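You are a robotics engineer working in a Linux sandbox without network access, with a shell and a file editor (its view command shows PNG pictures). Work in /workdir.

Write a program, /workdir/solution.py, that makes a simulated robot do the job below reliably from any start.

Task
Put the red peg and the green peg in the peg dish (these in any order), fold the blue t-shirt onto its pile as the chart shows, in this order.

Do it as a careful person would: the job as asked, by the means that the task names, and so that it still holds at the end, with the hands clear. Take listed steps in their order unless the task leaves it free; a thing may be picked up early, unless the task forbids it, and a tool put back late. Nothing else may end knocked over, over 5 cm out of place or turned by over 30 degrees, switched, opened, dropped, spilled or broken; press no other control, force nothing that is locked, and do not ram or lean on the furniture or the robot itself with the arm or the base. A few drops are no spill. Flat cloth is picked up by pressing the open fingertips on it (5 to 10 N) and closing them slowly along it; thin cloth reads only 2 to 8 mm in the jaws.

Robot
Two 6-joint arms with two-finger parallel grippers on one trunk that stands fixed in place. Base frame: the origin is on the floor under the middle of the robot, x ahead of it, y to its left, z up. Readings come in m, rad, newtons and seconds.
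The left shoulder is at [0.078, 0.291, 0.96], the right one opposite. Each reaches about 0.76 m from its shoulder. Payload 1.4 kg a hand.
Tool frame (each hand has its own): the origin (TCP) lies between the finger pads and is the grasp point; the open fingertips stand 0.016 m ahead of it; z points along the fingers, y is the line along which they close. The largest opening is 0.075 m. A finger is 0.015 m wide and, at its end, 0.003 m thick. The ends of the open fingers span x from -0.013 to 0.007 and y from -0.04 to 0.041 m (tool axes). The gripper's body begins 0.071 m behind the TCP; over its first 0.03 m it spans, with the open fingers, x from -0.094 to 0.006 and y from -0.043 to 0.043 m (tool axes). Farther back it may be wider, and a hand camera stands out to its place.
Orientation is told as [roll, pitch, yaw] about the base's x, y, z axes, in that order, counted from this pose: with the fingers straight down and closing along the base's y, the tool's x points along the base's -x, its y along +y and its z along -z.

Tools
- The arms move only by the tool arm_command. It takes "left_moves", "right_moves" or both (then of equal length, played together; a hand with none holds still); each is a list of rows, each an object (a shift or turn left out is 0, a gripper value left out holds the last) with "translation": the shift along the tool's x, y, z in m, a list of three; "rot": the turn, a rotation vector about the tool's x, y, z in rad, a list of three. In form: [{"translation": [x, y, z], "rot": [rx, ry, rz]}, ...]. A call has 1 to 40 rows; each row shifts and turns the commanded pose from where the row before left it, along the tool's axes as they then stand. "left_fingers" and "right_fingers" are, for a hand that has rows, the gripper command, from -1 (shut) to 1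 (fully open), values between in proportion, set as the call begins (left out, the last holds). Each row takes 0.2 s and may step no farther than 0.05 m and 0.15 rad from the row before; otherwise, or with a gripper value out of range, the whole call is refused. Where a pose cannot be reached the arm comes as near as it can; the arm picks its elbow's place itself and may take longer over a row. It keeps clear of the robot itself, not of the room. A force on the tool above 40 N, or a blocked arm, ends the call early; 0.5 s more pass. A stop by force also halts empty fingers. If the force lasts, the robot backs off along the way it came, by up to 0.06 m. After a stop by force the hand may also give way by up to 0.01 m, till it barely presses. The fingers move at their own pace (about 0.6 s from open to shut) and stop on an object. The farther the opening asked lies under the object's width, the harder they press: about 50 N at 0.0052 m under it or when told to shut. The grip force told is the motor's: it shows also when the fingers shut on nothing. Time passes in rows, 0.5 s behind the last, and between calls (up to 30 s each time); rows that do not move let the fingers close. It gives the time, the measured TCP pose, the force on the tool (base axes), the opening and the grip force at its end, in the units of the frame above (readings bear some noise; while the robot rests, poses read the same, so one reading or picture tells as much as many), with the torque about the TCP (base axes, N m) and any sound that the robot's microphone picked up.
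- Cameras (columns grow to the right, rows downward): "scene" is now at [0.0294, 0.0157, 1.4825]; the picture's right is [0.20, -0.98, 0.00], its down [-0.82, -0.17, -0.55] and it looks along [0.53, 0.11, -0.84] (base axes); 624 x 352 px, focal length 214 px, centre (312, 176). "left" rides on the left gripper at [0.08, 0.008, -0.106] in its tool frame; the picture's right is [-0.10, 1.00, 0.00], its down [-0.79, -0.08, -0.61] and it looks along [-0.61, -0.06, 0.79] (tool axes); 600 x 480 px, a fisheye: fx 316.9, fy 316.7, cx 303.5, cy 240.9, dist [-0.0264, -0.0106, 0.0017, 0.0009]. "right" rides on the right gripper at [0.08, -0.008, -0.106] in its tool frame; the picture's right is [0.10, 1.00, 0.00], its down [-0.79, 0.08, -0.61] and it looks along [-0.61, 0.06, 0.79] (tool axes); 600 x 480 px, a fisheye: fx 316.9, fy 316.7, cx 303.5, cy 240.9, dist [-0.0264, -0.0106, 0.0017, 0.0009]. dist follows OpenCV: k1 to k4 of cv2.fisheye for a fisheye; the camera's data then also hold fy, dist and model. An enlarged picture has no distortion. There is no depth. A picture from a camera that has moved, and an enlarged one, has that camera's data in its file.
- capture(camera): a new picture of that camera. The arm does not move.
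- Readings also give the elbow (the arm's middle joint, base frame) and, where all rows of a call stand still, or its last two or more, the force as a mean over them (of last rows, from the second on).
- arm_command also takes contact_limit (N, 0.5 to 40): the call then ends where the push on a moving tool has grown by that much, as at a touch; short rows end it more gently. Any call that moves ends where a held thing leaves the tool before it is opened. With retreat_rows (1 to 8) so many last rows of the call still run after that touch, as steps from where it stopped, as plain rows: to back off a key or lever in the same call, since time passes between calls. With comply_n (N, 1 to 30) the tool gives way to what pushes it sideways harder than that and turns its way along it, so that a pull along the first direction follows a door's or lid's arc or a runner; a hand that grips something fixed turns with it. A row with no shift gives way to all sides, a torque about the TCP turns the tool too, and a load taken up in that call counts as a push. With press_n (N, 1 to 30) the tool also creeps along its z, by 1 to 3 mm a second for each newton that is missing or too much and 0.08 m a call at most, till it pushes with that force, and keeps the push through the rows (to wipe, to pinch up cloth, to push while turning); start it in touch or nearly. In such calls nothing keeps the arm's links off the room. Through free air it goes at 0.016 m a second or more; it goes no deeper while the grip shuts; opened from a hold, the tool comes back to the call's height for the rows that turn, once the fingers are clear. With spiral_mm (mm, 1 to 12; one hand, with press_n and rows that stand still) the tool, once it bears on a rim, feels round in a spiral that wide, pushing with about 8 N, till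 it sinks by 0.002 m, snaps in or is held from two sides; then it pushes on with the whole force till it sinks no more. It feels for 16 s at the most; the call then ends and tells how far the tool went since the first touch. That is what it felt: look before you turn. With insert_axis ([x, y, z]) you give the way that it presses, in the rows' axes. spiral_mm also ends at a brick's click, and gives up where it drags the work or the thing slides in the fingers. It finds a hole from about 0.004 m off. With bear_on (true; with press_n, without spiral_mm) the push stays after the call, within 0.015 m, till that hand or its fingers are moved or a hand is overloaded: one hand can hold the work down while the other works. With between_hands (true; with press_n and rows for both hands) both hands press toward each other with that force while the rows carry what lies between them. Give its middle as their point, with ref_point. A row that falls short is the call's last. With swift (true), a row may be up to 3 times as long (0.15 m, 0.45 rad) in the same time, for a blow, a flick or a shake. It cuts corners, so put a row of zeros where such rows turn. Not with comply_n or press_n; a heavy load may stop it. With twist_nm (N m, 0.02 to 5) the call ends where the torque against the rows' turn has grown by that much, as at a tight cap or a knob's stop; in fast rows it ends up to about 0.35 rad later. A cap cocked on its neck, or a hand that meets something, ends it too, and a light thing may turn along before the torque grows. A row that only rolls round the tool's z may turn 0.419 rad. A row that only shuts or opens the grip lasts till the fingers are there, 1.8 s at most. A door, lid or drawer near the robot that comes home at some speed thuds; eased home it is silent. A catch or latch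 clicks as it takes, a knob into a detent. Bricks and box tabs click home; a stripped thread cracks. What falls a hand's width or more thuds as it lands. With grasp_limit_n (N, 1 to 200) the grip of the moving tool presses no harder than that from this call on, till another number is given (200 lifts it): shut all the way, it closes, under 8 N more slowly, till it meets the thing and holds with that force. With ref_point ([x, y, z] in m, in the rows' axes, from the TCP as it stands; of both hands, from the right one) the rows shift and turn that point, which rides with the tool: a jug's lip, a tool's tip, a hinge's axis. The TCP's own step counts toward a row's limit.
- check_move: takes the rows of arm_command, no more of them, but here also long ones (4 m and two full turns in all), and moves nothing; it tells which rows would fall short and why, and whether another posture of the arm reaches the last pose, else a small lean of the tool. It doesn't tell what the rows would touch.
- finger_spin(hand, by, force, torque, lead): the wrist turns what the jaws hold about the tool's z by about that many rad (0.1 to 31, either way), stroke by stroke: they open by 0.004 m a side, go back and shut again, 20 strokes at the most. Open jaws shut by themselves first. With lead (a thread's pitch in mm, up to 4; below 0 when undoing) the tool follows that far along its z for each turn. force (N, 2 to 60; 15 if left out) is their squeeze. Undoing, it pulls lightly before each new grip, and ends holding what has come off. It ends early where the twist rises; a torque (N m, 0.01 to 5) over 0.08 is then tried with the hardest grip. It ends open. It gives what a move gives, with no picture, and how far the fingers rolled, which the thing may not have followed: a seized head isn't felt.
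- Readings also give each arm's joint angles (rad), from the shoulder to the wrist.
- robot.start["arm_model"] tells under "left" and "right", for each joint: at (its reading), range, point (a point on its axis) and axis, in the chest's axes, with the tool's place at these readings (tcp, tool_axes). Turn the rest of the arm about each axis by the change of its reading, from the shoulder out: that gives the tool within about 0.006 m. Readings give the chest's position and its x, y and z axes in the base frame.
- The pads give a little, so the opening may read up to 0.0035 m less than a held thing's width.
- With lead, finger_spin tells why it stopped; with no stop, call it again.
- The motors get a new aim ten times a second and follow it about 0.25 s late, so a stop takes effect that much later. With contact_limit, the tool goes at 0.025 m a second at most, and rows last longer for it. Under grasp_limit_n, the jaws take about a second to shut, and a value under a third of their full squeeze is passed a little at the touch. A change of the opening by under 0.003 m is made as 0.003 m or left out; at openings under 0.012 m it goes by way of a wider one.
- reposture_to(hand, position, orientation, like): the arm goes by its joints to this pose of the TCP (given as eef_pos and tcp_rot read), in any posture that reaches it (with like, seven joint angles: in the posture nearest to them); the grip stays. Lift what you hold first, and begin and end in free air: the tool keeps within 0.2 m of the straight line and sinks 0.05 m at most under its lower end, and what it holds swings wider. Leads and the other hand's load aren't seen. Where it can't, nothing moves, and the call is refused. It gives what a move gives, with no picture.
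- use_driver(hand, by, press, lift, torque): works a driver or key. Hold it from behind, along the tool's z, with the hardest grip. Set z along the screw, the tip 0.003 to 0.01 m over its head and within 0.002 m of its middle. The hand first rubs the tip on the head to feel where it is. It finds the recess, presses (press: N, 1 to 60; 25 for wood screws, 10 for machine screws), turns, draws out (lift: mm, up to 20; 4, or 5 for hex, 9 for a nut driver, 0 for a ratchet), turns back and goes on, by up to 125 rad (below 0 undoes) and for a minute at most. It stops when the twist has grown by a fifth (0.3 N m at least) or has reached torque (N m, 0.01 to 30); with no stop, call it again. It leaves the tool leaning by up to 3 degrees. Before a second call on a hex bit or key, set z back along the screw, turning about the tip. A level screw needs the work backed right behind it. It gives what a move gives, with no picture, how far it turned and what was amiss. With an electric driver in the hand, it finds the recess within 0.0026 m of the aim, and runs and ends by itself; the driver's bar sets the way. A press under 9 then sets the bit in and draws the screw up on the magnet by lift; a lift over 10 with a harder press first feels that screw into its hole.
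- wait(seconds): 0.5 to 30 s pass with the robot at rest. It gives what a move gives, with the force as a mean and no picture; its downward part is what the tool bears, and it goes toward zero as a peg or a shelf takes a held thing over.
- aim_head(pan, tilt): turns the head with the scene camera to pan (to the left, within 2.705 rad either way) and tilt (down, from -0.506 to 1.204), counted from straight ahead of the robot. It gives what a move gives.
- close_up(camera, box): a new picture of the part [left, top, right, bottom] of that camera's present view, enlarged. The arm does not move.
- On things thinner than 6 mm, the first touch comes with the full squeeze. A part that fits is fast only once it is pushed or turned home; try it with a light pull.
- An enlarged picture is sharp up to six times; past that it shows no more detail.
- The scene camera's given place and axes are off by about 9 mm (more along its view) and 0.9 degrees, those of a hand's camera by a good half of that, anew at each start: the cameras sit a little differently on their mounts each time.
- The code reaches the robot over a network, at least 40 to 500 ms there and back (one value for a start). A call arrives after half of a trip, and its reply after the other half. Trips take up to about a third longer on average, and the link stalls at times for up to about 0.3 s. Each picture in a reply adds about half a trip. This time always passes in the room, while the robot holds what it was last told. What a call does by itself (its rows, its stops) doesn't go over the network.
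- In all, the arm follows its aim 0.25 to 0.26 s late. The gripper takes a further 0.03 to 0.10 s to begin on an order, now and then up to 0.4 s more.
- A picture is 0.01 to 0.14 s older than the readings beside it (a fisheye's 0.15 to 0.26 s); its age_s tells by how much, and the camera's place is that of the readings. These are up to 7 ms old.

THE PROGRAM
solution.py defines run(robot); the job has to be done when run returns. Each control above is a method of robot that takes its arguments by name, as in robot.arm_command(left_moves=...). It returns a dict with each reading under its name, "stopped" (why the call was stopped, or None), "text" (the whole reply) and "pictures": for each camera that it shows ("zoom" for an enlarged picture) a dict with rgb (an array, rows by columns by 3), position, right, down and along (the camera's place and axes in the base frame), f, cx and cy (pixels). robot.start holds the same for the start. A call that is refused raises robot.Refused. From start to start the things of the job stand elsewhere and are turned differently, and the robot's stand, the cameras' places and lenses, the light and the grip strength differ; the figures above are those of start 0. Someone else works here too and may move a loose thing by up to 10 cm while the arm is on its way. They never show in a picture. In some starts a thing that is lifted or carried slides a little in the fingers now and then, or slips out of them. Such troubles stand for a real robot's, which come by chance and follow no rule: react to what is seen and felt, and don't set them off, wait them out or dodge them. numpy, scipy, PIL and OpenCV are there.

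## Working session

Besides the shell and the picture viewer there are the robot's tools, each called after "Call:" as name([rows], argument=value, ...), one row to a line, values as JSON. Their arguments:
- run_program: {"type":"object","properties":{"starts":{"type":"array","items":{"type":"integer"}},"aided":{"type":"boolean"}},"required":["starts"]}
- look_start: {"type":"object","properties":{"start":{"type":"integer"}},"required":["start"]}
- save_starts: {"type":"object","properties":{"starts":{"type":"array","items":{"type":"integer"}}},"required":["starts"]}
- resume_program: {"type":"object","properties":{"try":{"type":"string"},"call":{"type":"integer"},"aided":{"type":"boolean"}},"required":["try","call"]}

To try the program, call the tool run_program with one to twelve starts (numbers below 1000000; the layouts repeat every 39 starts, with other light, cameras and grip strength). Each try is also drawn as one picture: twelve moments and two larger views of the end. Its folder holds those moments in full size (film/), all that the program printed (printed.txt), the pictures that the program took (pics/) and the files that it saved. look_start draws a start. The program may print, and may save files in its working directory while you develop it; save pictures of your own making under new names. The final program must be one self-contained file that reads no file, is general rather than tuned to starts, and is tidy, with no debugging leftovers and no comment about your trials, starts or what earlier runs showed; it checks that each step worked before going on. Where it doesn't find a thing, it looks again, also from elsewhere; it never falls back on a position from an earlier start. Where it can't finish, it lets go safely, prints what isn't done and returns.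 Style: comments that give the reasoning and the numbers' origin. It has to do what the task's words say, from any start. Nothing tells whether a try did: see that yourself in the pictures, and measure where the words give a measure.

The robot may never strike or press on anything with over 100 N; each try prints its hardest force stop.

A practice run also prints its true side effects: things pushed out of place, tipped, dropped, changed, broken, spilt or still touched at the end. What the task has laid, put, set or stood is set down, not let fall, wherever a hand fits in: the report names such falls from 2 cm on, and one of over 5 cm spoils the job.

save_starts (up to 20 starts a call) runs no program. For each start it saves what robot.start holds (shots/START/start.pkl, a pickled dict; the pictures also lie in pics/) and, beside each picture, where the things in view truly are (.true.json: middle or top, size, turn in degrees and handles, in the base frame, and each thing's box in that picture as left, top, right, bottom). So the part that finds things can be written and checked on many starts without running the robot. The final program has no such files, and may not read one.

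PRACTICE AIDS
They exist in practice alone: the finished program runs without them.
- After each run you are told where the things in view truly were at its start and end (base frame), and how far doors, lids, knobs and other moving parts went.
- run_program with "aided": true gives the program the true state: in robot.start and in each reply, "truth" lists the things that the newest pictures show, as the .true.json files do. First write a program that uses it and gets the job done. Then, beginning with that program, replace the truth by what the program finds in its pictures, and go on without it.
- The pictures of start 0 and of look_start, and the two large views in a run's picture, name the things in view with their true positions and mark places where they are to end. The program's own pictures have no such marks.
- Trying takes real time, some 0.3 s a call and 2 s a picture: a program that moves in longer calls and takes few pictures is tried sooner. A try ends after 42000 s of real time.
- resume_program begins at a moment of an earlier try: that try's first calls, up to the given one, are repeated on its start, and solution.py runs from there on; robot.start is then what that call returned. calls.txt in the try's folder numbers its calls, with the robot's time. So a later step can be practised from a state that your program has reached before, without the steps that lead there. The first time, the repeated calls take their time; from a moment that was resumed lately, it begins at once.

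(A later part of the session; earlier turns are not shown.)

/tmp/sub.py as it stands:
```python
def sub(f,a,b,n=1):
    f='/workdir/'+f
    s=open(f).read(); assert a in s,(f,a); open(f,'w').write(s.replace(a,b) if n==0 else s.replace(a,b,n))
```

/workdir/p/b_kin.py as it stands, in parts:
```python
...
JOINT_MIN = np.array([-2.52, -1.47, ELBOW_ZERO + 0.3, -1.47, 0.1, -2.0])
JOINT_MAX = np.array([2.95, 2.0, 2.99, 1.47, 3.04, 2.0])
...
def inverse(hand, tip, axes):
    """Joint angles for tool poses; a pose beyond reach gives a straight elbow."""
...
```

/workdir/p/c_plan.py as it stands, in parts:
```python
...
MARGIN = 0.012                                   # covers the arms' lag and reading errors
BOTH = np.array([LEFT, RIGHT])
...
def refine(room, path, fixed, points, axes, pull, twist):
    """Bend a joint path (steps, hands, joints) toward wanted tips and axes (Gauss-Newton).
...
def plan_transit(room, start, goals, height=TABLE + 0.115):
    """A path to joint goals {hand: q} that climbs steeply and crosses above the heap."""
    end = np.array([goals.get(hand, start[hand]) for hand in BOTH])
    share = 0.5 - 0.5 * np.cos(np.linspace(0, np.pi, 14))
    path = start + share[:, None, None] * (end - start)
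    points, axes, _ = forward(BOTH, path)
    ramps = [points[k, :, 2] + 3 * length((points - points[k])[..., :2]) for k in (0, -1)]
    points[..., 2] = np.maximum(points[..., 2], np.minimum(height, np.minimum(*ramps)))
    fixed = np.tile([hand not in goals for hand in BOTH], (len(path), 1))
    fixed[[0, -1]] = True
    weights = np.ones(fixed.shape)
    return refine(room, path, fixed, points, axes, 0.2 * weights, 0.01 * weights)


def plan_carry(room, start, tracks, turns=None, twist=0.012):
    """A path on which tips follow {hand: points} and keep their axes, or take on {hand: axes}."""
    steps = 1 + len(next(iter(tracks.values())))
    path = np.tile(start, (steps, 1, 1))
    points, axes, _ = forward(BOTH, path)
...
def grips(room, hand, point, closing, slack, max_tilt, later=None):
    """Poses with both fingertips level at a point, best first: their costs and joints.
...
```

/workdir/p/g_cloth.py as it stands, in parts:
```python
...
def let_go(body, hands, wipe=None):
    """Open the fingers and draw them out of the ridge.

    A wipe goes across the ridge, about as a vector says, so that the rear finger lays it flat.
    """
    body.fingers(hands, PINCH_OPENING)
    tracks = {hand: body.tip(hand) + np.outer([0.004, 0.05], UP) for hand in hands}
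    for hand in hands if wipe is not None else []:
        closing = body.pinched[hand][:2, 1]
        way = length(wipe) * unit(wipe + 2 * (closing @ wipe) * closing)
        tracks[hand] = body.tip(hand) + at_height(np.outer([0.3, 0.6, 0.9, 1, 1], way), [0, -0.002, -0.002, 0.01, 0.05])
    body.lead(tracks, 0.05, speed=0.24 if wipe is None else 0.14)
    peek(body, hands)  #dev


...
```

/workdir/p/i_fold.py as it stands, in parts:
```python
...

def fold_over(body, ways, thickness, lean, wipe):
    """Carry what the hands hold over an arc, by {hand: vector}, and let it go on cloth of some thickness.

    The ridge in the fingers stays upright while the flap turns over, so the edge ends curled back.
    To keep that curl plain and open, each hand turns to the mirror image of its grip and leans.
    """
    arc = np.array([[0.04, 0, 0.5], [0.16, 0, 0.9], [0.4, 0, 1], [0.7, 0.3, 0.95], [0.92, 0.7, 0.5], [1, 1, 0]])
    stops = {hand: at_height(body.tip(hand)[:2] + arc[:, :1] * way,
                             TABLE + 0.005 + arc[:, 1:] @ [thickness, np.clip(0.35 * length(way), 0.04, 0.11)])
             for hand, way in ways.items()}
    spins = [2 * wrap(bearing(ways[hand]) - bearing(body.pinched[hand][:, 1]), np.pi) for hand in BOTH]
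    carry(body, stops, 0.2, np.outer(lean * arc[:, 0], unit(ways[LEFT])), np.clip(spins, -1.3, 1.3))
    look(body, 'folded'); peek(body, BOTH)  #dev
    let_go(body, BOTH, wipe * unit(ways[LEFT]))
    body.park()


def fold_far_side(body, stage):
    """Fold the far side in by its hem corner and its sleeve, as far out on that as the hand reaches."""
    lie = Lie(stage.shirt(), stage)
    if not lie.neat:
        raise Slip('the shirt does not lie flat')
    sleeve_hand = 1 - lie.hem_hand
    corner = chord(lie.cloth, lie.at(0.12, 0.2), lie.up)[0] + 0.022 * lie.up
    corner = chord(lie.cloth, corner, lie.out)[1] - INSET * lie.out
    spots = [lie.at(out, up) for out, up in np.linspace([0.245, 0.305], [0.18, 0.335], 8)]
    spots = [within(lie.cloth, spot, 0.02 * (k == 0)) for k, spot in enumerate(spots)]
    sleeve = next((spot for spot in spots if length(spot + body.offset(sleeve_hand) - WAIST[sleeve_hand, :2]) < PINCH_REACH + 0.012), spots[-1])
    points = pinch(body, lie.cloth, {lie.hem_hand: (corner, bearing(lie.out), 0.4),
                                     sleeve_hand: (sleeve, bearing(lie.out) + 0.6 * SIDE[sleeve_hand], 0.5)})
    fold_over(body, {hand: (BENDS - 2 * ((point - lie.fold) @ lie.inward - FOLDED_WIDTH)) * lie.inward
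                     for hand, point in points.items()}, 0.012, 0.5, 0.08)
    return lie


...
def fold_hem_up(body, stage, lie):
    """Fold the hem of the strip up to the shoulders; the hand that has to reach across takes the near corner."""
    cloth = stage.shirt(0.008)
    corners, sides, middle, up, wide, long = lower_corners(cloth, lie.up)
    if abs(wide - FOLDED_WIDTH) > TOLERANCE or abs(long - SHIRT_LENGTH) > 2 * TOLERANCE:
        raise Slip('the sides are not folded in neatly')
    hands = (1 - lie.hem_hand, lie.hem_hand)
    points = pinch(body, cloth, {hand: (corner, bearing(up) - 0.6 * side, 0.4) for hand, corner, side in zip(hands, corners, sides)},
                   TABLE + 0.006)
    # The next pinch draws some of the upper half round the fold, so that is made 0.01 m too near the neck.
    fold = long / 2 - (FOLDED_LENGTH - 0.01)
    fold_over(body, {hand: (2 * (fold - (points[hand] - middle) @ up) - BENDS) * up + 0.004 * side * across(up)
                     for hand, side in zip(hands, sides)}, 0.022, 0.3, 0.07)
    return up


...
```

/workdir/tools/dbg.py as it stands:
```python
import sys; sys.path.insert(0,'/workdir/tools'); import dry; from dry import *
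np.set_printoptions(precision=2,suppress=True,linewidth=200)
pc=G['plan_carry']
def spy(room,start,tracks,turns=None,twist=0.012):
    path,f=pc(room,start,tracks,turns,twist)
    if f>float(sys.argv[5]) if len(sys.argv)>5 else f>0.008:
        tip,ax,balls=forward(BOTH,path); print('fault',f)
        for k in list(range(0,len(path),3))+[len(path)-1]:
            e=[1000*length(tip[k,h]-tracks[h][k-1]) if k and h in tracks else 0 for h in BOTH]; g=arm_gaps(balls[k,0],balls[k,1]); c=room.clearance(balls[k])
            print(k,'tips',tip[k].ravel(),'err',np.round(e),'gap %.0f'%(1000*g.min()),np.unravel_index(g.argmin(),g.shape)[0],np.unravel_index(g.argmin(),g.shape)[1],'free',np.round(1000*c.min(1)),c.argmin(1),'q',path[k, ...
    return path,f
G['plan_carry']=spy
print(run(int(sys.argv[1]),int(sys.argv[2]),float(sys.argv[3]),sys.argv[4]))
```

```bash
cd /workdir && cat > /tmp/ed3.py <<'EOF'
from sub import sub
sub('p/i_fold.py', 'np.clip(spins, -1.3, 1.3))', 'np.clip(spins, -1.3, 1.3) * SPIN)')
EOF
PYTHONPATH=/tmp python /tmp/ed3.py; cp p/i_fold.py /tmp/i_keep.py
for sp in "0,0" "0,1" "1,0" "0.5,0.5"; do for ln in 0.0 0.15 0.3; do cp /tmp/i_keep.py p/i_fold.py; echo "SPIN=np.array([$sp])" >> p/i_fold.py; sed -i "s/0.022, 0.3, 0.07/0.022, $ln, 0.07/" p/i_fold.py; echo "spin $sp lean $ln"; python tools/dbg.py 19 0 0.05 h 0.0 | grep -v "^fault" | grep "^24\|^19 x" | tail -2 | cut -c1-230; done; done; cp /tmp/i_keep.py p/i_fold.py
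```

```text
spin 0,0 lean 0.0
24 tips [ 0.45 -0.12  0.77  0.34 -0.12  0.76] err [24. 20.] gap 7 13 5 free [54. 43.] [2 2] q [0.9  2.22 0.08] [ 1.01  1.63 -0.19] z [ 0.65  0.1  -0.16 -0.19] yaw [-53.  47.]
19 x 0.38 y 0.00 a -0.0 hem 0 skew 0.05: . . 24 20 . 
spin 0,0 lean 0.15
24 tips [ 0.46 -0.11  0.77  0.33 -0.12  0.76] err [20. 15.] gap 7 13 5 free [51. 41.] [2 2] q [0.88 2.27 0.03] [ 1.12  1.64 -0.09] z [ 0.68  0.12 -0.21 -0.24] yaw [-57.  41.]
19 x 0.38 y 0.00 a -0.0 hem 0 skew 0.05: . . 23 18 . 
spin 0,0 lean 0.3
24 tips [ 0.48 -0.12  0.76  0.32 -0.12  0.78] err [12. 15.] gap 9 14 8 free [38. 48.] [ 2 13] q [ 0.78  2.18 -0.15] [1.01 1.85 0.4 ] z [ 0.66  0.04  0.01 -0.36] yaw [-63.  19.]
19 x 0.38 y 0.00 a -0.0 hem 0 skew 0.05: . . 27 18 . 
spin 0,1 lean 0.0
24 tips [ 0.48 -0.12  0.76  0.32 -0.11  0.78] err [13. 16.] gap 9 12 7 free [45. 66.] [2 2] q [ 0.78  2.08 -0.08] [1.3  2.01 1.69] z [ 0.62 -0.02 -0.03 -0.61] yaw [-58. -41.]
19 x 0.38 y 0.00 a -0.0 hem 0 skew 0.05: . . 18 9 . 
spin 0,1 lean 0.15
24 tips [ 0.49 -0.12  0.76  0.3  -0.12  0.78] err [13. 19.] gap 6 14 8 free [44. 58.] [2 2] q [0.69 2.19 0.04] [1.23 1.76 0.63] z [ 0.69  0.03 -0.21 -0.4 ] yaw [-52.   1.]
19 x 0.38 y 0.00 a -0.0 hem 0 skew 0.05: . . 34 17 . 
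spin 0,1 lean 0.3
24 tips [ 0.49 -0.12  0.76  0.3  -0.12  0.77] err [17. 20.] gap 3 11 10 free [41. 53.] [2 2] q [0.72 2.3  0.  ] [1.18 1.72 0.67] z [ 0.74  0.1  -0.22 -0.36] yaw [-56.  -2.]
19 x 0.38 y 0.00 a -0.0 hem 0 skew 0.05: . . 29 12 7 
spin 1,0 lean 0.0
24 tips [ 0.47 -0.11  0.77  0.32 -0.12  0.77] err [3. 0.] gap 12 14 10 free [57. 33.] [ 2 13] q [1.05 1.6  1.49] [ 0.13  1.55 -0.05] z [ 0.19 -0.14  0.28  0.21] yaw [44. 37.]
19 x 0.38 y 0.00 a -0.0 hem 0 skew 0.05: . . . . . 
spin 1,0 lean 0.15
24 tips [ 0.47 -0.11  0.77  0.32 -0.12  0.76] err [7. 4.] gap 11 21 15 free [60. 52.] [2 2] q [1.04 1.55 1.32] [ 0.69  1.68 -0.13] z [ 0.18 -0.18  0.03 -0.11] yaw [35. 47.]
19 x 0.38 y 0.00 a -0.0 hem 0 skew 0.05: . . 20 11 . 
spin 1,0 lean 0.3
24 tips [ 0.47 -0.12  0.76  0.32 -0.11  0.77] err [ 5. 10.] gap 11 20 20 free [24. 54.] [13  2] q [0.94 2.39 1.16] [ 1.01  1.63 -0.18] z [ 0.71  0.25 -0.15 -0.21] yaw [17. 50.]
19 x 0.38 y 0.00 a -0.0 hem 0 skew 0.05: . . 14 11 . 
spin 0.5,0.5 lean 0.0
24 tips [ 0.48 -0.11  0.77  0.32 -0.12  0.77] err [2. 3.] gap 11 13 3 free [60. 11.] [ 2 13] q [0.95 1.69 0.85] [0.28 1.82 0.61] z [ 0.32 -0.14  0.34 -0.05] yaw [8. 2.]
19 x 0.38 y 0.00 a -0.0 hem 0 skew 0.05: . . 33 . . 
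spin 0.5,0.5 lean 0.15
24 tips [ 0.48 -0.12  0.77  0.31 -0.12  0.76] err [ 7. 16.] gap 3 11 8 free [48. 38.] [2 2] q [ 0.75  2.38 -0.06] [1.06 1.59 0.68] z [ 0.77  0.13 -0.27 -0.19] yaw [-60.  -9.]
19 x 0.38 y 0.00 a -0.0 hem 0 skew 0.05: . . 26 20 23 
spin 0.5,0.5 lean 0.3
24 tips [ 0.49 -0.11  0.76  0.3  -0.13  0.77] err [19. 22.] gap 7 14 8 free [40. 51.] [13  2] q [0.75 2.35 0.18] [1.15 1.76 0.52] z [ 0.75  0.15 -0.19 -0.39] yaw [-47.   8.]
19 x 0.38 y 0.00 a -0.0 hem 0 skew 0.05: . . 27 15 . 
```

```bash
cd /workdir && cat > /tmp/ed4.py <<'EOF'
from sub import sub
sub('p/i_fold.py', 'np.clip(spins, -1.3, 1.3) * SPIN)', 'np.clip(spins, -1.3, 1.3))')
sub('p/i_fold.py', 'def fold_over(body, ways, thickness, lean, wipe):', 'def fold_over(body, ways, thickness, wipe, lean, turning):')
sub('p/i_fold.py', 'np.pi) for hand in BOTH]', 'np.pi) * (hand in turning) for hand in BOTH]')
sub('p/i_fold.py', 'each hand turns to the mirror image of its grip and leans.', 'the fingers lean back, and the turning hands take on the\n    mirror image of their grips.')
sub('p/i_fold.py', '0.012, 0.5, 0.08)', '0.012, 0.08, 0.5, BOTH)')
sub('p/i_fold.py', '0.022, 0.3, 0.07)', '0.022, 0.07, 0.0, [lie.hem_hand])')
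EOF
PYTHONPATH=/tmp python /tmp/ed4.py;  python tools/dry.py h "(-0.03,0.02,0.07,0.12)" 19 4 16 28 2>&1 | cut -c1-220; python tools/dbg.py 19 0 0.05 h 0.0 | cut -c1-230 | tail -16
```

```text
19 x 0.38 y 0.00 a -0.0 hem 0 skew -0.03: . . . . . 
19 x 0.38 y 0.00 a -0.0 hem 0 skew 0.02: . . 32 11 . 
19 x 0.38 y 0.00 a -0.0 hem 0 skew 0.07: . . . . . 
19 x 0.38 y 0.00 a -0.0 hem 0 skew 0.12: . . 14 7 . 
19 x 0.38 y 0.00 a -0.0 hem 1 skew 0.03: . . . . . 
19 x 0.38 y 0.00 a -0.0 hem 1 skew -0.02: . . 17 8 9 
19 x 0.38 y 0.00 a -0.0 hem 1 skew -0.07: . . . . . 
19 x 0.38 y 0.00 a -0.0 hem 1 skew -0.12: . . 19 6 . 
4 x 0.39 y 0.00 a -0.0 hem 0 skew -0.03: . . 12 8 . 
4 x 0.39 y 0.00 a -0.0 hem 0 skew 0.02: . . 26 9 . 
4 x 0.39 y 0.00 a -0.0 hem 0 skew 0.07: . . . 8 . 
4 x 0.39 y 0.00 a -0.0 hem 0 skew 0.12: . . 15 10 . 
4 x 0.39 y 0.00 a -0.0 hem 1 skew 0.03: . . 13 9 . 
4 x 0.39 y 0.00 a -0.0 hem 1 skew -0.02: . . 8 8 . 
4 x 0.39 y 0.00 a -0.0 hem 1 skew -0.07: . . . . . 
4 x 0.39 y 0.00 a -0.0 hem 1 skew -0.12: . . 11 11 . 
16 x 0.38 y 0.05 a -0.0 hem 0 skew -0.03: . . 7 6 . 
16 x 0.38 y 0.05 a -0.0 hem 0 skew 0.02: . . . . . 
16 x 0.38 y 0.05 a -0.0 hem 0 skew 0.07: . . 17 6 . 
16 x 0.38 y 0.05 a -0.0 hem 0 skew 0.12: . . 13 . 13 
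16 x 0.38 y 0.05 a -0.0 hem 1 skew 0.03: . . 26 11 . 
16 x 0.38 y 0.05 a -0.0 hem 1 skew -0.02: . . 16 11 . 
16 x 0.38 y 0.05 a -0.0 hem 1 skew -0.07: . . 20 15 . 
16 x 0.38 y 0.05 a -0.0 hem 1 skew -0.12: . . 24 13 18 
28 x 0.40 y 0.00 a -0.0 hem 0 skew -0.03: . . 7 8 . 
28 x 0.40 y 0.00 a -0.0 hem 0 skew 0.02: . . 12 10 . 
28 x 0.40 y 0.00 a -0.0 hem 0 skew 0.07: . . . 10 . 
28 x 0.40 y 0.00 a -0.0 hem 0 skew 0.12: . . 30 12 . 
28 x 0.40 y 0.00 a -0.0 hem 1 skew 0.03: . . . . . 
28 x 0.40 y 0.00 a -0.0 hem 1 skew -0.02: . . 25 12 . 
28 x 0.40 y 0.00 a -0.0 hem 1 skew -0.07: . . 7 7 . 
28 x 0.40 y 0.00 a -0.0 hem 1 skew -0.12: . . 34 12 . 
fault 0.002954780048322193
0 tips [0.45 0.21 0.74 0.31 0.2  0.75] err [0 0] gap 33 18 21 free [34. 25.] [ 2 13] q [ 0.82  1.57 -0.34] [0.77 1.74 0.45] z [-0.    0.    0.29  0.22] yaw [-35.  37.]
3 tips [0.45 0.2  0.79 0.31 0.19 0.79] err [0. 0.] gap 24 13 7 free [61. 18.] [ 0 13] q [ 0.94  1.57 -0.13] [0.77 1.74 0.45] z [ 0.01 -0.    0.3   0.24] yaw [-23.  37.]
6 tips [0.46 0.18 0.82 0.31 0.17 0.82] err [1. 1.] gap 12 18 15 free [99. 18.] [ 0 13] q [0.98 1.56 0.11] [0.71 1.74 0.43] z [ 0.06 -0.03  0.32  0.26] yaw [-10.  37.]
9 tips [0.46 0.14 0.85 0.31 0.13 0.85] err [1. 1.] gap 12 18 15 free [139.  17.] [ 2 13] q [1.11 1.53 0.37] [0.55 1.72 0.4 ] z [ 0.04 -0.05  0.35  0.31] yaw [ 2. 36.]
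12 tips [0.46 0.08 0.85 0.31 0.07 0.86] err [1. 1.] gap 12 13 7 free [146.  21.] [ 2 13] q [1.32 1.55 0.68] [0.51 1.73 0.32] z [ 0.   -0.03  0.36  0.27] yaw [14. 37.]
15 tips [ 0.47  0.01  0.86  0.31 -0.    0.86] err [1. 0.] gap 11 14 10 free [148.  33.] [ 2 13] q [1.39 1.58 1.04] [0.54 1.66 0.21] z [ 0.06 -0.03  0.3   0.23] yaw [28. 37.]
18 tips [ 0.47 -0.05  0.84  0.32 -0.06  0.84] err [2. 0.] gap 12 14 10 free [127.  30.] [ 2 13] q [1.29 1.57 1.33] [0.43 1.6  0.11] z [ 0.12 -0.08  0.29  0.22] yaw [40. 36.]
21 tips [ 0.47 -0.1   0.8   0.32 -0.1   0.8 ] err [3. 0.] gap 12 14 10 free [93. 32.] [ 2 13] q [1.16 1.59 1.45] [0.28 1.57 0.  ] z [ 0.17 -0.12  0.28  0.22] yaw [44. 37.]
24 tips [ 0.47 -0.11  0.77  0.32 -0.12  0.77] err [3. 0.] gap 12 14 10 free [57. 33.] [ 2 13] q [1.05 1.6  1.49] [ 0.13  1.55 -0.05] z [ 0.19 -0.14  0.28  0.21] yaw [44. 37.]
24 tips [ 0.47 -0.11  0.77  0.32 -0.12  0.77] err [3. 0.] gap 12 14 10 free [57. 33.] [ 2 13] q [1.05 1.6  1.49] [ 0.13  1.55 -0.05] z [ 0.19 -0.14  0.28  0.21] yaw [44. 37.]
fault 0.003967194067643776
0 tips [ 0.47 -0.11  0.77  0.32 -0.12  0.77] err [0 0] gap 12 14 10 free [57. 33.] [ 2 13] q [1.05 1.6  1.49] [ 0.13  1.55 -0.05] z [ 0.19 -0.14  0.28  0.21] yaw [44. 37.]
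3 tips [ 0.5  -0.17  0.76  0.34 -0.18  0.77] err [3. 2.] gap 12 13 7 free [50. 57.] [ 2 13] q [0.82 1.66 1.64] [ 0.11  1.53 -0.26] z [ 0.36 -0.23  0.3   0.17] yaw [51. 40.]
5 tips [ 0.5  -0.17  0.82  0.35 -0.19  0.82] err [4. 1.] gap 12 13 7 free [99. 58.] [ 2 13] q [0.86 1.66 1.67] [ 0.3   1.53 -0.29] z [ 0.39 -0.26  0.33  0.19] yaw [53. 41.]
19 x 0.38 y 0.00 a -0.0 hem 0 skew 0.05: . . . . . 
```

```bash
cd /workdir && cat > /tmp/ed5.py <<'EOF'
from sub import sub
sub('p/g_cloth.py', 'wipe + 2 * (closing @ wipe) * closing', 'wipe + (closing @ wipe) * closing')
sub('p/c_plan.py', '''    weights = np.ones(fixed.shape)
    return refine(room, path, fixed, points, axes, weights, twist * weights)
''', '''    weights = np.ones(fixed.shape)
    # The search ends in the nearest hollow, so it begins at the wanted poses, or else at the start.
    wanted = np.clip(np.unwrap(inverse(BOTH, points, axes), axis=0), JOINT_MIN, JOINT_MAX)
    best = refine(room, np.where(fixed[..., None], path, wanted), fixed, points, axes, weights, twist * weights)
    if best[1] > MARGIN / 2:
        best = min(best, refine(room, path, fixed, points, axes, weights, twist * weights), key=lambda plan: plan[1])
    return best
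''')
EOF
PYTHONPATH=/tmp python /tmp/ed5.py;  time python tools/dry.py tfhp "(-0.03,0.02,0.07,0.12)" 19 4 16 28 2>&1 | cut -c1-120
```

```text
19 x 0.38 y 0.00 a -0.0 hem 0 skew -0.03: . . . . . .  | . . . . .  | . . . . .  | . . . . 6 9 .  | [(array([ 0.405, -0.
19 x 0.38 y 0.00 a -0.0 hem 0 skew 0.02: . . . . . .  | . . . . .  | . . . . .  | . . . . 7 8 .  | [(array([ 0.405, -0.3
19 x 0.38 y 0.00 a -0.0 hem 0 skew 0.07: . . . . . .  | . . . . .  | . . . . .  | . . . . 7 7 .  | [(array([ 0.405, -0.3
19 x 0.38 y 0.00 a -0.0 hem 0 skew 0.12: . . . . . .  | . . . . .  | . . . . .  | . . . . 7 7 .  | [(array([ 0.405, -0.3
19 x 0.38 y 0.00 a -0.0 hem 1 skew 0.03: . . . . . .  | . . . . .  | . . . . .  | . . . . 10 . .  | [(array([ 0.405, -0.
19 x 0.38 y 0.00 a -0.0 hem 1 skew -0.02: . . . . . .  | . . . . .  | . . . . .  | . . . . 9 16 .  | [(array([ 0.405, -0
19 x 0.38 y 0.00 a -0.0 hem 1 skew -0.07: . . . . . .  | . . . . .  | . . . . .  | . . . . 10 12 .  | [(array([ 0.405, -
19 x 0.38 y 0.00 a -0.0 hem 1 skew -0.12: . . . . . .  | . . . . .  | . . . . .  | . . . . 9 . .  | [(array([ 0.405, -0.
4 x 0.39 y 0.00 a -0.0 hem 0 skew -0.03: . . . . . .  | . . . . .  | . . . . .  | . . . . . 7 .  | [(array([ 0.401, -0.3
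4 x 0.39 y 0.00 a -0.0 hem 0 skew 0.02: . . . . . .  | . . . . .  | . . . . .  | . . . . . 7 .  | [(array([ 0.401, -0.32
4 x 0.39 y 0.00 a -0.0 hem 0 skew 0.07: . . . . . .  | . . . . .  | . . . . .  | . . . . . 6 .  | [(array([ 0.401, -0.32
4 x 0.39 y 0.00 a -0.0 hem 0 skew 0.12: . . . . . .  | . . . . .  | . . . . .  | . . . . . 9 .  | [(array([ 0.401, -0.32
4 x 0.39 y 0.00 a -0.0 hem 1 skew 0.03: . . . . . .  | . . . . .  | . . . . .  | . . . . . . .  | [(array([ 0.401, -0.21
4 x 0.39 y 0.00 a -0.0 hem 1 skew -0.02: . . . . . .  | . . . . .  | . . . . .  | . . . . 7 10 .  | [(array([ 0.401, -0.
4 x 0.39 y 0.00 a -0.0 hem 1 skew -0.07: . . . . . .  | . . . . .  | . . . . .  | . . . . 7 . .  | [(array([ 0.401, -0.2
4 x 0.39 y 0.00 a -0.0 hem 1 skew -0.12: . . . . . .  | . . . . .  | . . . . .  | . 21 . . . 8 .  | [(array([ 0.401, -0.
16 x 0.38 y 0.05 a -0.0 hem 0 skew -0.03: . . . . . .  | . . . . .  | . . . . .  | . . . . . 11 .  | [(array([ 0.394, -0
16 x 0.38 y 0.05 a -0.0 hem 0 skew 0.02: . . . . . .  | . . . . .  | . . . . .  | . . . . . 10 .  | [(array([ 0.394, -0.
16 x 0.38 y 0.05 a -0.0 hem 0 skew 0.07: . . . . . .  | . . . . .  | . . . . .  | . . . . . 8 .  | [(array([ 0.404, -0.2
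16 x 0.38 y 0.05 a -0.0 hem 0 skew 0.12: . . . . . .  | . . . . .  | . . . . .  | . 8 . . . 7 .  | [(array([ 0.404, -0.2
16 x 0.38 y 0.05 a -0.0 hem 1 skew 0.03: . . . . . .  | . . . . .  | . . 8 . .  | . . . . 7 9 .  | [(array([ 0.414, -0.2
16 x 0.38 y 0.05 a -0.0 hem 1 skew -0.02: . . . . . .  | . . . . .  | . . 9 . .  | . . . 9 10 9 .  | [(array([ 0.414, -0
16 x 0.38 y 0.05 a -0.0 hem 1 skew -0.07: . . . . . .  | . . . . .  | . . 9 . .  | . . . 8 6 11 .  | [(array([ 0.414, -0
16 x 0.38 y 0.05 a -0.0 hem 1 skew -0.12: . . . . . .  | . . . . .  | . . 7 . .  | . . . . . 10 .  | [(array([ 0.414, -0
28 x 0.40 y 0.00 a -0.0 hem 0 skew -0.03: . . . . . .  | . . . . .  | . . . . .  | . . . . . 9 .  | [(array([ 0.396, -0.
28 x 0.40 y 0.00 a -0.0 hem 0 skew 0.02: . . . . . .  | . . . . .  | . . 7 . .  | . . . . . 9 .  | [(array([ 0.396, -0.3
28 x 0.40 y 0.00 a -0.0 hem 0 skew 0.07: . . . . . .  | . . . . .  | . . . . .  | . . . . . 9 .  | [(array([ 0.396, -0.3
28 x 0.40 y 0.00 a -0.0 hem 0 skew 0.12: . . . . . .  | . . . . .  | . . 8 . .  | . . . . . 9 .  | [(array([ 0.406, -0.3
28 x 0.40 y 0.00 a -0.0 hem 1 skew 0.03: . . . . . .  | . . . . .  | . . . . .  | . . . . . . .  | [(array([ 0.456, -0.1
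28 x 0.40 y 0.00 a -0.0 hem 1 skew -0.02: . . . . . .  | . . . . .  | . . . . .  | . . . . . . .  | [(array([ 0.456, -0.
28 x 0.40 y 0.00 a -0.0 hem 1 skew -0.07: . . . . . .  | . . . . .  | . . . . .  | . 15 . . 7 . .  | [(array([ 0.456, -0
28 x 0.40 y 0.00 a -0.0 hem 1 skew -0.12: . . . . . .  | . . . . .  | . . 7 . .  | . . . . 12 . .  | [(array([ 0.456, -0
real	0m33.295s
user	0m56.910s
sys	0m4.177s
```

```bash
cd /workdir && python tools/dbg.py 19 0 0.07 p 0.0 | cut -c1-230 | tail -34;  python tools/dbg.py 19 1 0.07 p 0.0 | cut -c1-230 | tail -26
```

```text
fault 0.0006726577362289646
0 tips [ 0.32 -0.    0.82  0.46  0.    0.82] err [0 0] gap -17 15 18 free [ 15. 114.] [13  2] q [0.86 2.02 1.48] [1.25 1.68 0.83] z [ 0.38  0.22  0.15 -0.03] yaw [ 30. -12.]
3 tips [ 0.32 -0.    0.75  0.47  0.    0.75] err [0. 0.] gap 17 21 18 free [24. 44.] [13  2] q [0.64 2.02 1.48] [1.02 1.68 0.83] z [ 0.38  0.22  0.14 -0.03] yaw [ 30. -12.]
3 tips [ 0.32 -0.    0.75  0.47  0.    0.75] err [0. 0.] gap 17 21 18 free [24. 44.] [13  2] q [0.64 2.02 1.48] [1.02 1.68 0.83] z [ 0.38  0.22  0.14 -0.03] yaw [ 30. -12.]
fault 0.003321441899769789
0 tips [ 0.32 -0.    0.75  0.47  0.    0.75] err [0 0] gap 17 21 18 free [24. 44.] [13  2] q [0.64 2.02 1.48] [1.02 1.68 0.83] z [ 0.38  0.22  0.14 -0.03] yaw [ 30. -12.]
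3 tips [ 0.32 -0.03  0.82  0.47 -0.02  0.82] err [0. 0.] gap 12 21 18 free [ 17. 111.] [13  2] q [0.93 2.02 1.53] [1.07 1.61 0.82] z [0.37 0.23 0.13 0.04] yaw [ 30. -16.]
6 tips [ 0.32 -0.09  0.92  0.47 -0.08  0.93] err [3. 2.] gap 12 15 19 free [118. 145.] [13  6] q [1.39 1.69 1.5 ] [1.27 1.47 1.16] z [0.14 0.02 0.09 0.14] yaw [ 33. -45.]
9 tips [ 0.36 -0.17  1.01  0.5  -0.22  1.01] err [0. 0.] gap 19 7 13 free [157. 167.] [13  3] q [1.23 1.87 1.13] [1.47 1.58 0.8 ] z [ 0.5  -0.26  0.25  0.02] yaw [ 16. -41.]
12 tips [ 0.54 -0.27  1.02  0.52 -0.43  1.02] err [3. 0.] gap 71 1 13 free [132. 214.] [17 13] q [ 0.12  1.51 -0.18] [1.47 1.75 1.48] z [ 0.59 -0.78  0.21 -0.26] yaw [ -94. -105.]
12 tips [ 0.54 -0.27  1.02  0.52 -0.43  1.02] err [3. 0.] gap 71 1 13 free [132. 214.] [17 13] q [ 0.12  1.51 -0.18] [1.47 1.75 1.48] z [ 0.59 -0.78  0.21 -0.26] yaw [ -94. -105.]
fault 0.007346093518247957
0 tips [ 0.54 -0.27  1.02  0.52 -0.43  1.02] err [0 0] gap 71 1 13 free [132. 214.] [17 13] q [ 0.12  1.51 -0.18] [1.47 1.75 1.48] z [ 0.59 -0.78  0.21 -0.26] yaw [ -94. -105.]
3 tips [ 0.53 -0.27  1.    0.52 -0.43  1.  ] err [7. 2.] gap 96 1 13 free [132. 207.] [17 13] q [ 0.17  1.32 -0.17] [1.47 1.67 1.67] z [ 0.45 -0.86  0.16 -0.16] yaw [ -84. -115.]
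6 tips [ 0.52 -0.27  0.98  0.51 -0.43  0.98] err [6. 1.] gap 93 1 13 free [130. 202.] [17 13] q [ 0.25  1.32 -0.19] [1.47 1.69 1.66] z [ 0.42 -0.84  0.09 -0.15] yaw [ -80. -115.]
9 tips [ 0.48 -0.26  0.94  0.46 -0.42  0.94] err [4. 0.] gap 86 1 13 free [129. 217.] [17 13] q [ 0.46  1.38 -0.23] [1.33 1.71 1.64] z [ 0.37 -0.77  0.   -0.14] yaw [ -77. -114.]
12 tips [ 0.38 -0.25  0.87  0.36 -0.41  0.87] err [1. 0.] gap 47 3 13 free [116. 123.] [17  7] q [ 0.78  1.55 -0.2 ] [0.89 1.69 1.55] z [ 0.28 -0.56  0.02 -0.14] yaw [ -76. -114.]
15 tips [ 0.34 -0.25  0.83  0.33 -0.41  0.83] err [0. 0.] gap 25 7 13 free [85. 55.] [9 7] q [ 0.67  1.75 -0.2 ] [0.44 1.61 1.48] z [ 0.39 -0.44  0.21 -0.17] yaw [ -80. -115.]
18 tips [ 0.33 -0.25  0.8   0.31 -0.4   0.8 ] err [0. 0.] gap 20 7 13 free [59. 29.] [12  7] q [ 0.52  1.85 -0.19] [0.19 1.56 1.44] z [ 0.45 -0.42  0.3  -0.18] yaw [ -82. -115.]
20 tips [ 0.32 -0.25  0.8   0.3  -0.4   0.8 ] err [0. 0.] gap 20 7 13 free [46. 21.] [12  7] q [ 0.47  1.87 -0.19] [0.12 1.55 1.42] z [ 0.47 -0.42  0.31 -0.19] yaw [ -82. -115.]
fault 0.007449775775494715
0 tips [ 0.32 -0.25  0.8   0.3  -0.4   0.8 ] err [0 0] gap 20 7 13 free [46. 21.] [12  7] q [ 0.47  1.87 -0.19] [0.12 1.55 1.42] z [ 0.47 -0.42  0.31 -0.19] yaw [ -82. -115.]
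3 tips [ 0.28 -0.25  0.79  0.27 -0.4   0.79] err [0. 6.] gap 12 3 13 free [15. 11.] [9 8] q [ 0.48  1.91 -0.12] [0.29 1.53 1.22] z [ 0.46 -0.41  0.23 -0.12] yaw [ -82. -107.]
5 tips [ 0.28 -0.25  0.85  0.26 -0.39  0.85] err [0. 3.] gap 12 3 13 free [12. 11.] [9 7] q [ 0.57  1.91 -0.12] [0.57 1.54 1.27] z [ 0.46 -0.43  0.25 -0.15] yaw [ -82. -111.]
19 x 0.38 y 0.00 a -0.0 hem 0 skew 0.07: . . . . 7 7 .  | [(array([ 0.41, -0.34]), np.float64(-7.081688194767061), 0.08881794279010671)]
fault 0.00035569778997357005
0 tips [ 0.46 -0.    0.82  0.32  0.    0.82] err [0 0] gap 7 18 21 free [110.  18.] [2 3] q [ 1.21  1.57 -1.88] [ 0.75  1.79 -1.79] z [ 0.   -0.    0.21 -0.06] yaw [-150.  164.]
3 tips [ 0.47 -0.    0.75  0.32  0.    0.75] err [0. 0.] gap 15 7 13 free [40. 23.] [2 3] q [ 1.01  1.57 -1.88] [ 0.53  1.79 -1.79] z [-0.    0.    0.21 -0.06] yaw [-149.  164.]
3 tips [ 0.47 -0.    0.75  0.32  0.    0.75] err [0. 0.] gap 15 7 13 free [40. 23.] [2 3] q [ 1.01  1.57 -1.88] [ 0.53  1.79 -1.79] z [-0.    0.    0.21 -0.06] yaw [-149.  164.]
fault 0.003635525116757162
0 tips [ 0.47 -0.    0.75  0.32  0.    0.75] err [0 0] gap 15 7 13 free [40. 23.] [2 3] q [ 1.01  1.57 -1.88] [ 0.53  1.79 -1.79] z [-0.    0.    0.21 -0.06] yaw [-149.  164.]
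3 tips [0.47 0.02 0.82 0.32 0.03 0.82] err [0. 0.] gap 12 18 21 free [109.  17.] [2 3] q [ 1.14  1.54 -1.93] [ 0.79  1.81 -1.76] z [-0.02 -0.03  0.23 -0.07] yaw [-149.  164.]
6 tips [0.47 0.08 0.93 0.32 0.09 0.92] err [0. 0.] gap 12 17 15 free [218.  64.] [2 3] q [ 1.22  1.32 -2.  ] [ 1.23  1.93 -1.74] z [-0.02 -0.27  0.35 -0.08] yaw [-144.  169.]
9 tips [0.5  0.08 1.01 0.36 0.03 1.01] err [1. 0.] gap 12 19 15 free [223. 174.] [17  3] q [ 1.4   1.39 -1.65] [ 1.39  1.75 -1.98] z [ 0.17 -0.29  0.24  0.04] yaw [-125.  169.]
12 tips [ 0.54 -0.12  1.02  0.52 -0.28  1.02] err [1. 1.] gap 31 7 10 free [163. 170.] [0 0] q [ 0.81  1.53 -0.51] [ 1.38  1.43 -2.  ] z [ 0.54 -0.55  0.23  0.16] yaw [-84. 121.]
12 tips [ 0.54 -0.12  1.02  0.52 -0.28  1.02] err [1. 1.] gap 31 7 10 free [163. 170.] [0 0] q [ 0.81  1.53 -0.51] [ 1.38  1.43 -2.  ] z [ 0.54 -0.55  0.23  0.16] yaw [-84. 121.]
fault 0.009644123222137715
0 tips [ 0.54 -0.12  1.02  0.52 -0.28  1.02] err [0 0] gap 31 7 10 free [163. 170.] [0 0] q [ 0.81  1.53 -0.51] [ 1.38  1.43 -2.  ] z [ 0.54 -0.55  0.23  0.16] yaw [-84. 121.]
3 tips [ 0.54 -0.12  1.    0.52 -0.27  1.  ] err [5. 3.] gap 27 7 10 free [168. 168.] [0 1] q [ 0.84  1.47 -0.37] [ 1.47  1.46 -2.  ] z [ 0.49 -0.56  0.14  0.12] yaw [-72. 121.]
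6 tips [ 0.52 -0.12  0.98  0.51 -0.27  0.98] err [5. 3.] gap 22 7 10 free [170. 175.] [17  9] q [ 0.89  1.48 -0.36] [ 1.43  1.48 -2.  ] z [ 0.45 -0.53  0.09  0.1 ] yaw [-70. 122.]
9 tips [ 0.47 -0.11  0.94  0.46 -0.27  0.94] err [5. 3.] gap 12 7 10 free [162. 207.] [17  9] q [ 1.06  1.55 -0.37] [ 1.17  1.45 -2.  ] z [ 0.36 -0.4   0.09  0.13] yaw [-71. 122.]
12 tips [ 0.38 -0.1   0.86  0.35 -0.25  0.88] err [8. 8.] gap 11 10 8 free [131.  80.] [17  6] q [ 1.32  1.69 -0.19] [ 0.7  1.4 -2. ] z [ 0.2  -0.07  0.2   0.21] yaw [-66. 127.]
15 tips [ 0.34 -0.1   0.83  0.32 -0.25  0.83] err [1. 3.] gap 13 16 16 free [90. 21.] [13  3] q [ 1.04  1.77 -0.11] [ 0.25  1.49 -2.  ] z [ 0.25 -0.04  0.36  0.19] yaw [-65. 131.]
18 tips [ 0.33 -0.09  0.8   0.31 -0.25  0.81] err [4. 6.] gap 12 16 16 free [60. 10.] [13  3] q [ 0.82  1.85 -0.01] [ 0.04  1.43 -2.  ] z [ 0.34 -0.05  0.39  0.25] yaw [-62. 130.]
20 tips [ 0.32 -0.09  0.79  0.31 -0.25  0.8 ] err [ 7. 10.] gap 12 10 8 free [54.  9.] [13  3] q [ 0.76  1.89 -0.04] [ 0.    1.36 -2.  ] z [ 0.37 -0.04  0.38  0.29] yaw [-65. 129.]
fault 0.012434019148608392
0 tips [ 0.32 -0.09  0.79  0.31 -0.25  0.8 ] err [0 0] gap 12 10 8 free [54.  9.] [13  3] q [ 0.76  1.89 -0.04] [ 0.    1.36 -2.  ] z [ 0.37 -0.04  0.38  0.29] yaw [-65. 129.]
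3 tips [ 0.28 -0.09  0.79  0.28 -0.24  0.8 ] err [ 1. 12.] gap 12 16 7 free [16.  9.] [13  6] q [0.65 1.87 0.03] [ 0.36  1.21 -1.85] z [ 0.36 -0.1   0.14  0.38] yaw [-65. 119.]
5 tips [ 0.28 -0.09  0.84  0.27 -0.24  0.85] err [2. 3.] gap 12 11 10 free [16. 11.] [13  3] q [0.73 1.86 0.04] [ 0.64  1.18 -2.  ] z [ 0.37 -0.14  0.22  0.41] yaw [-65. 128.]
19 x 0.38 y 0.00 a -0.0 hem 1 skew -0.07: . . . . 10 12 .  | [(array([ 0.41, -0.18]), np.float64(-7.081688194767061), 0.014140815280171304)]
```

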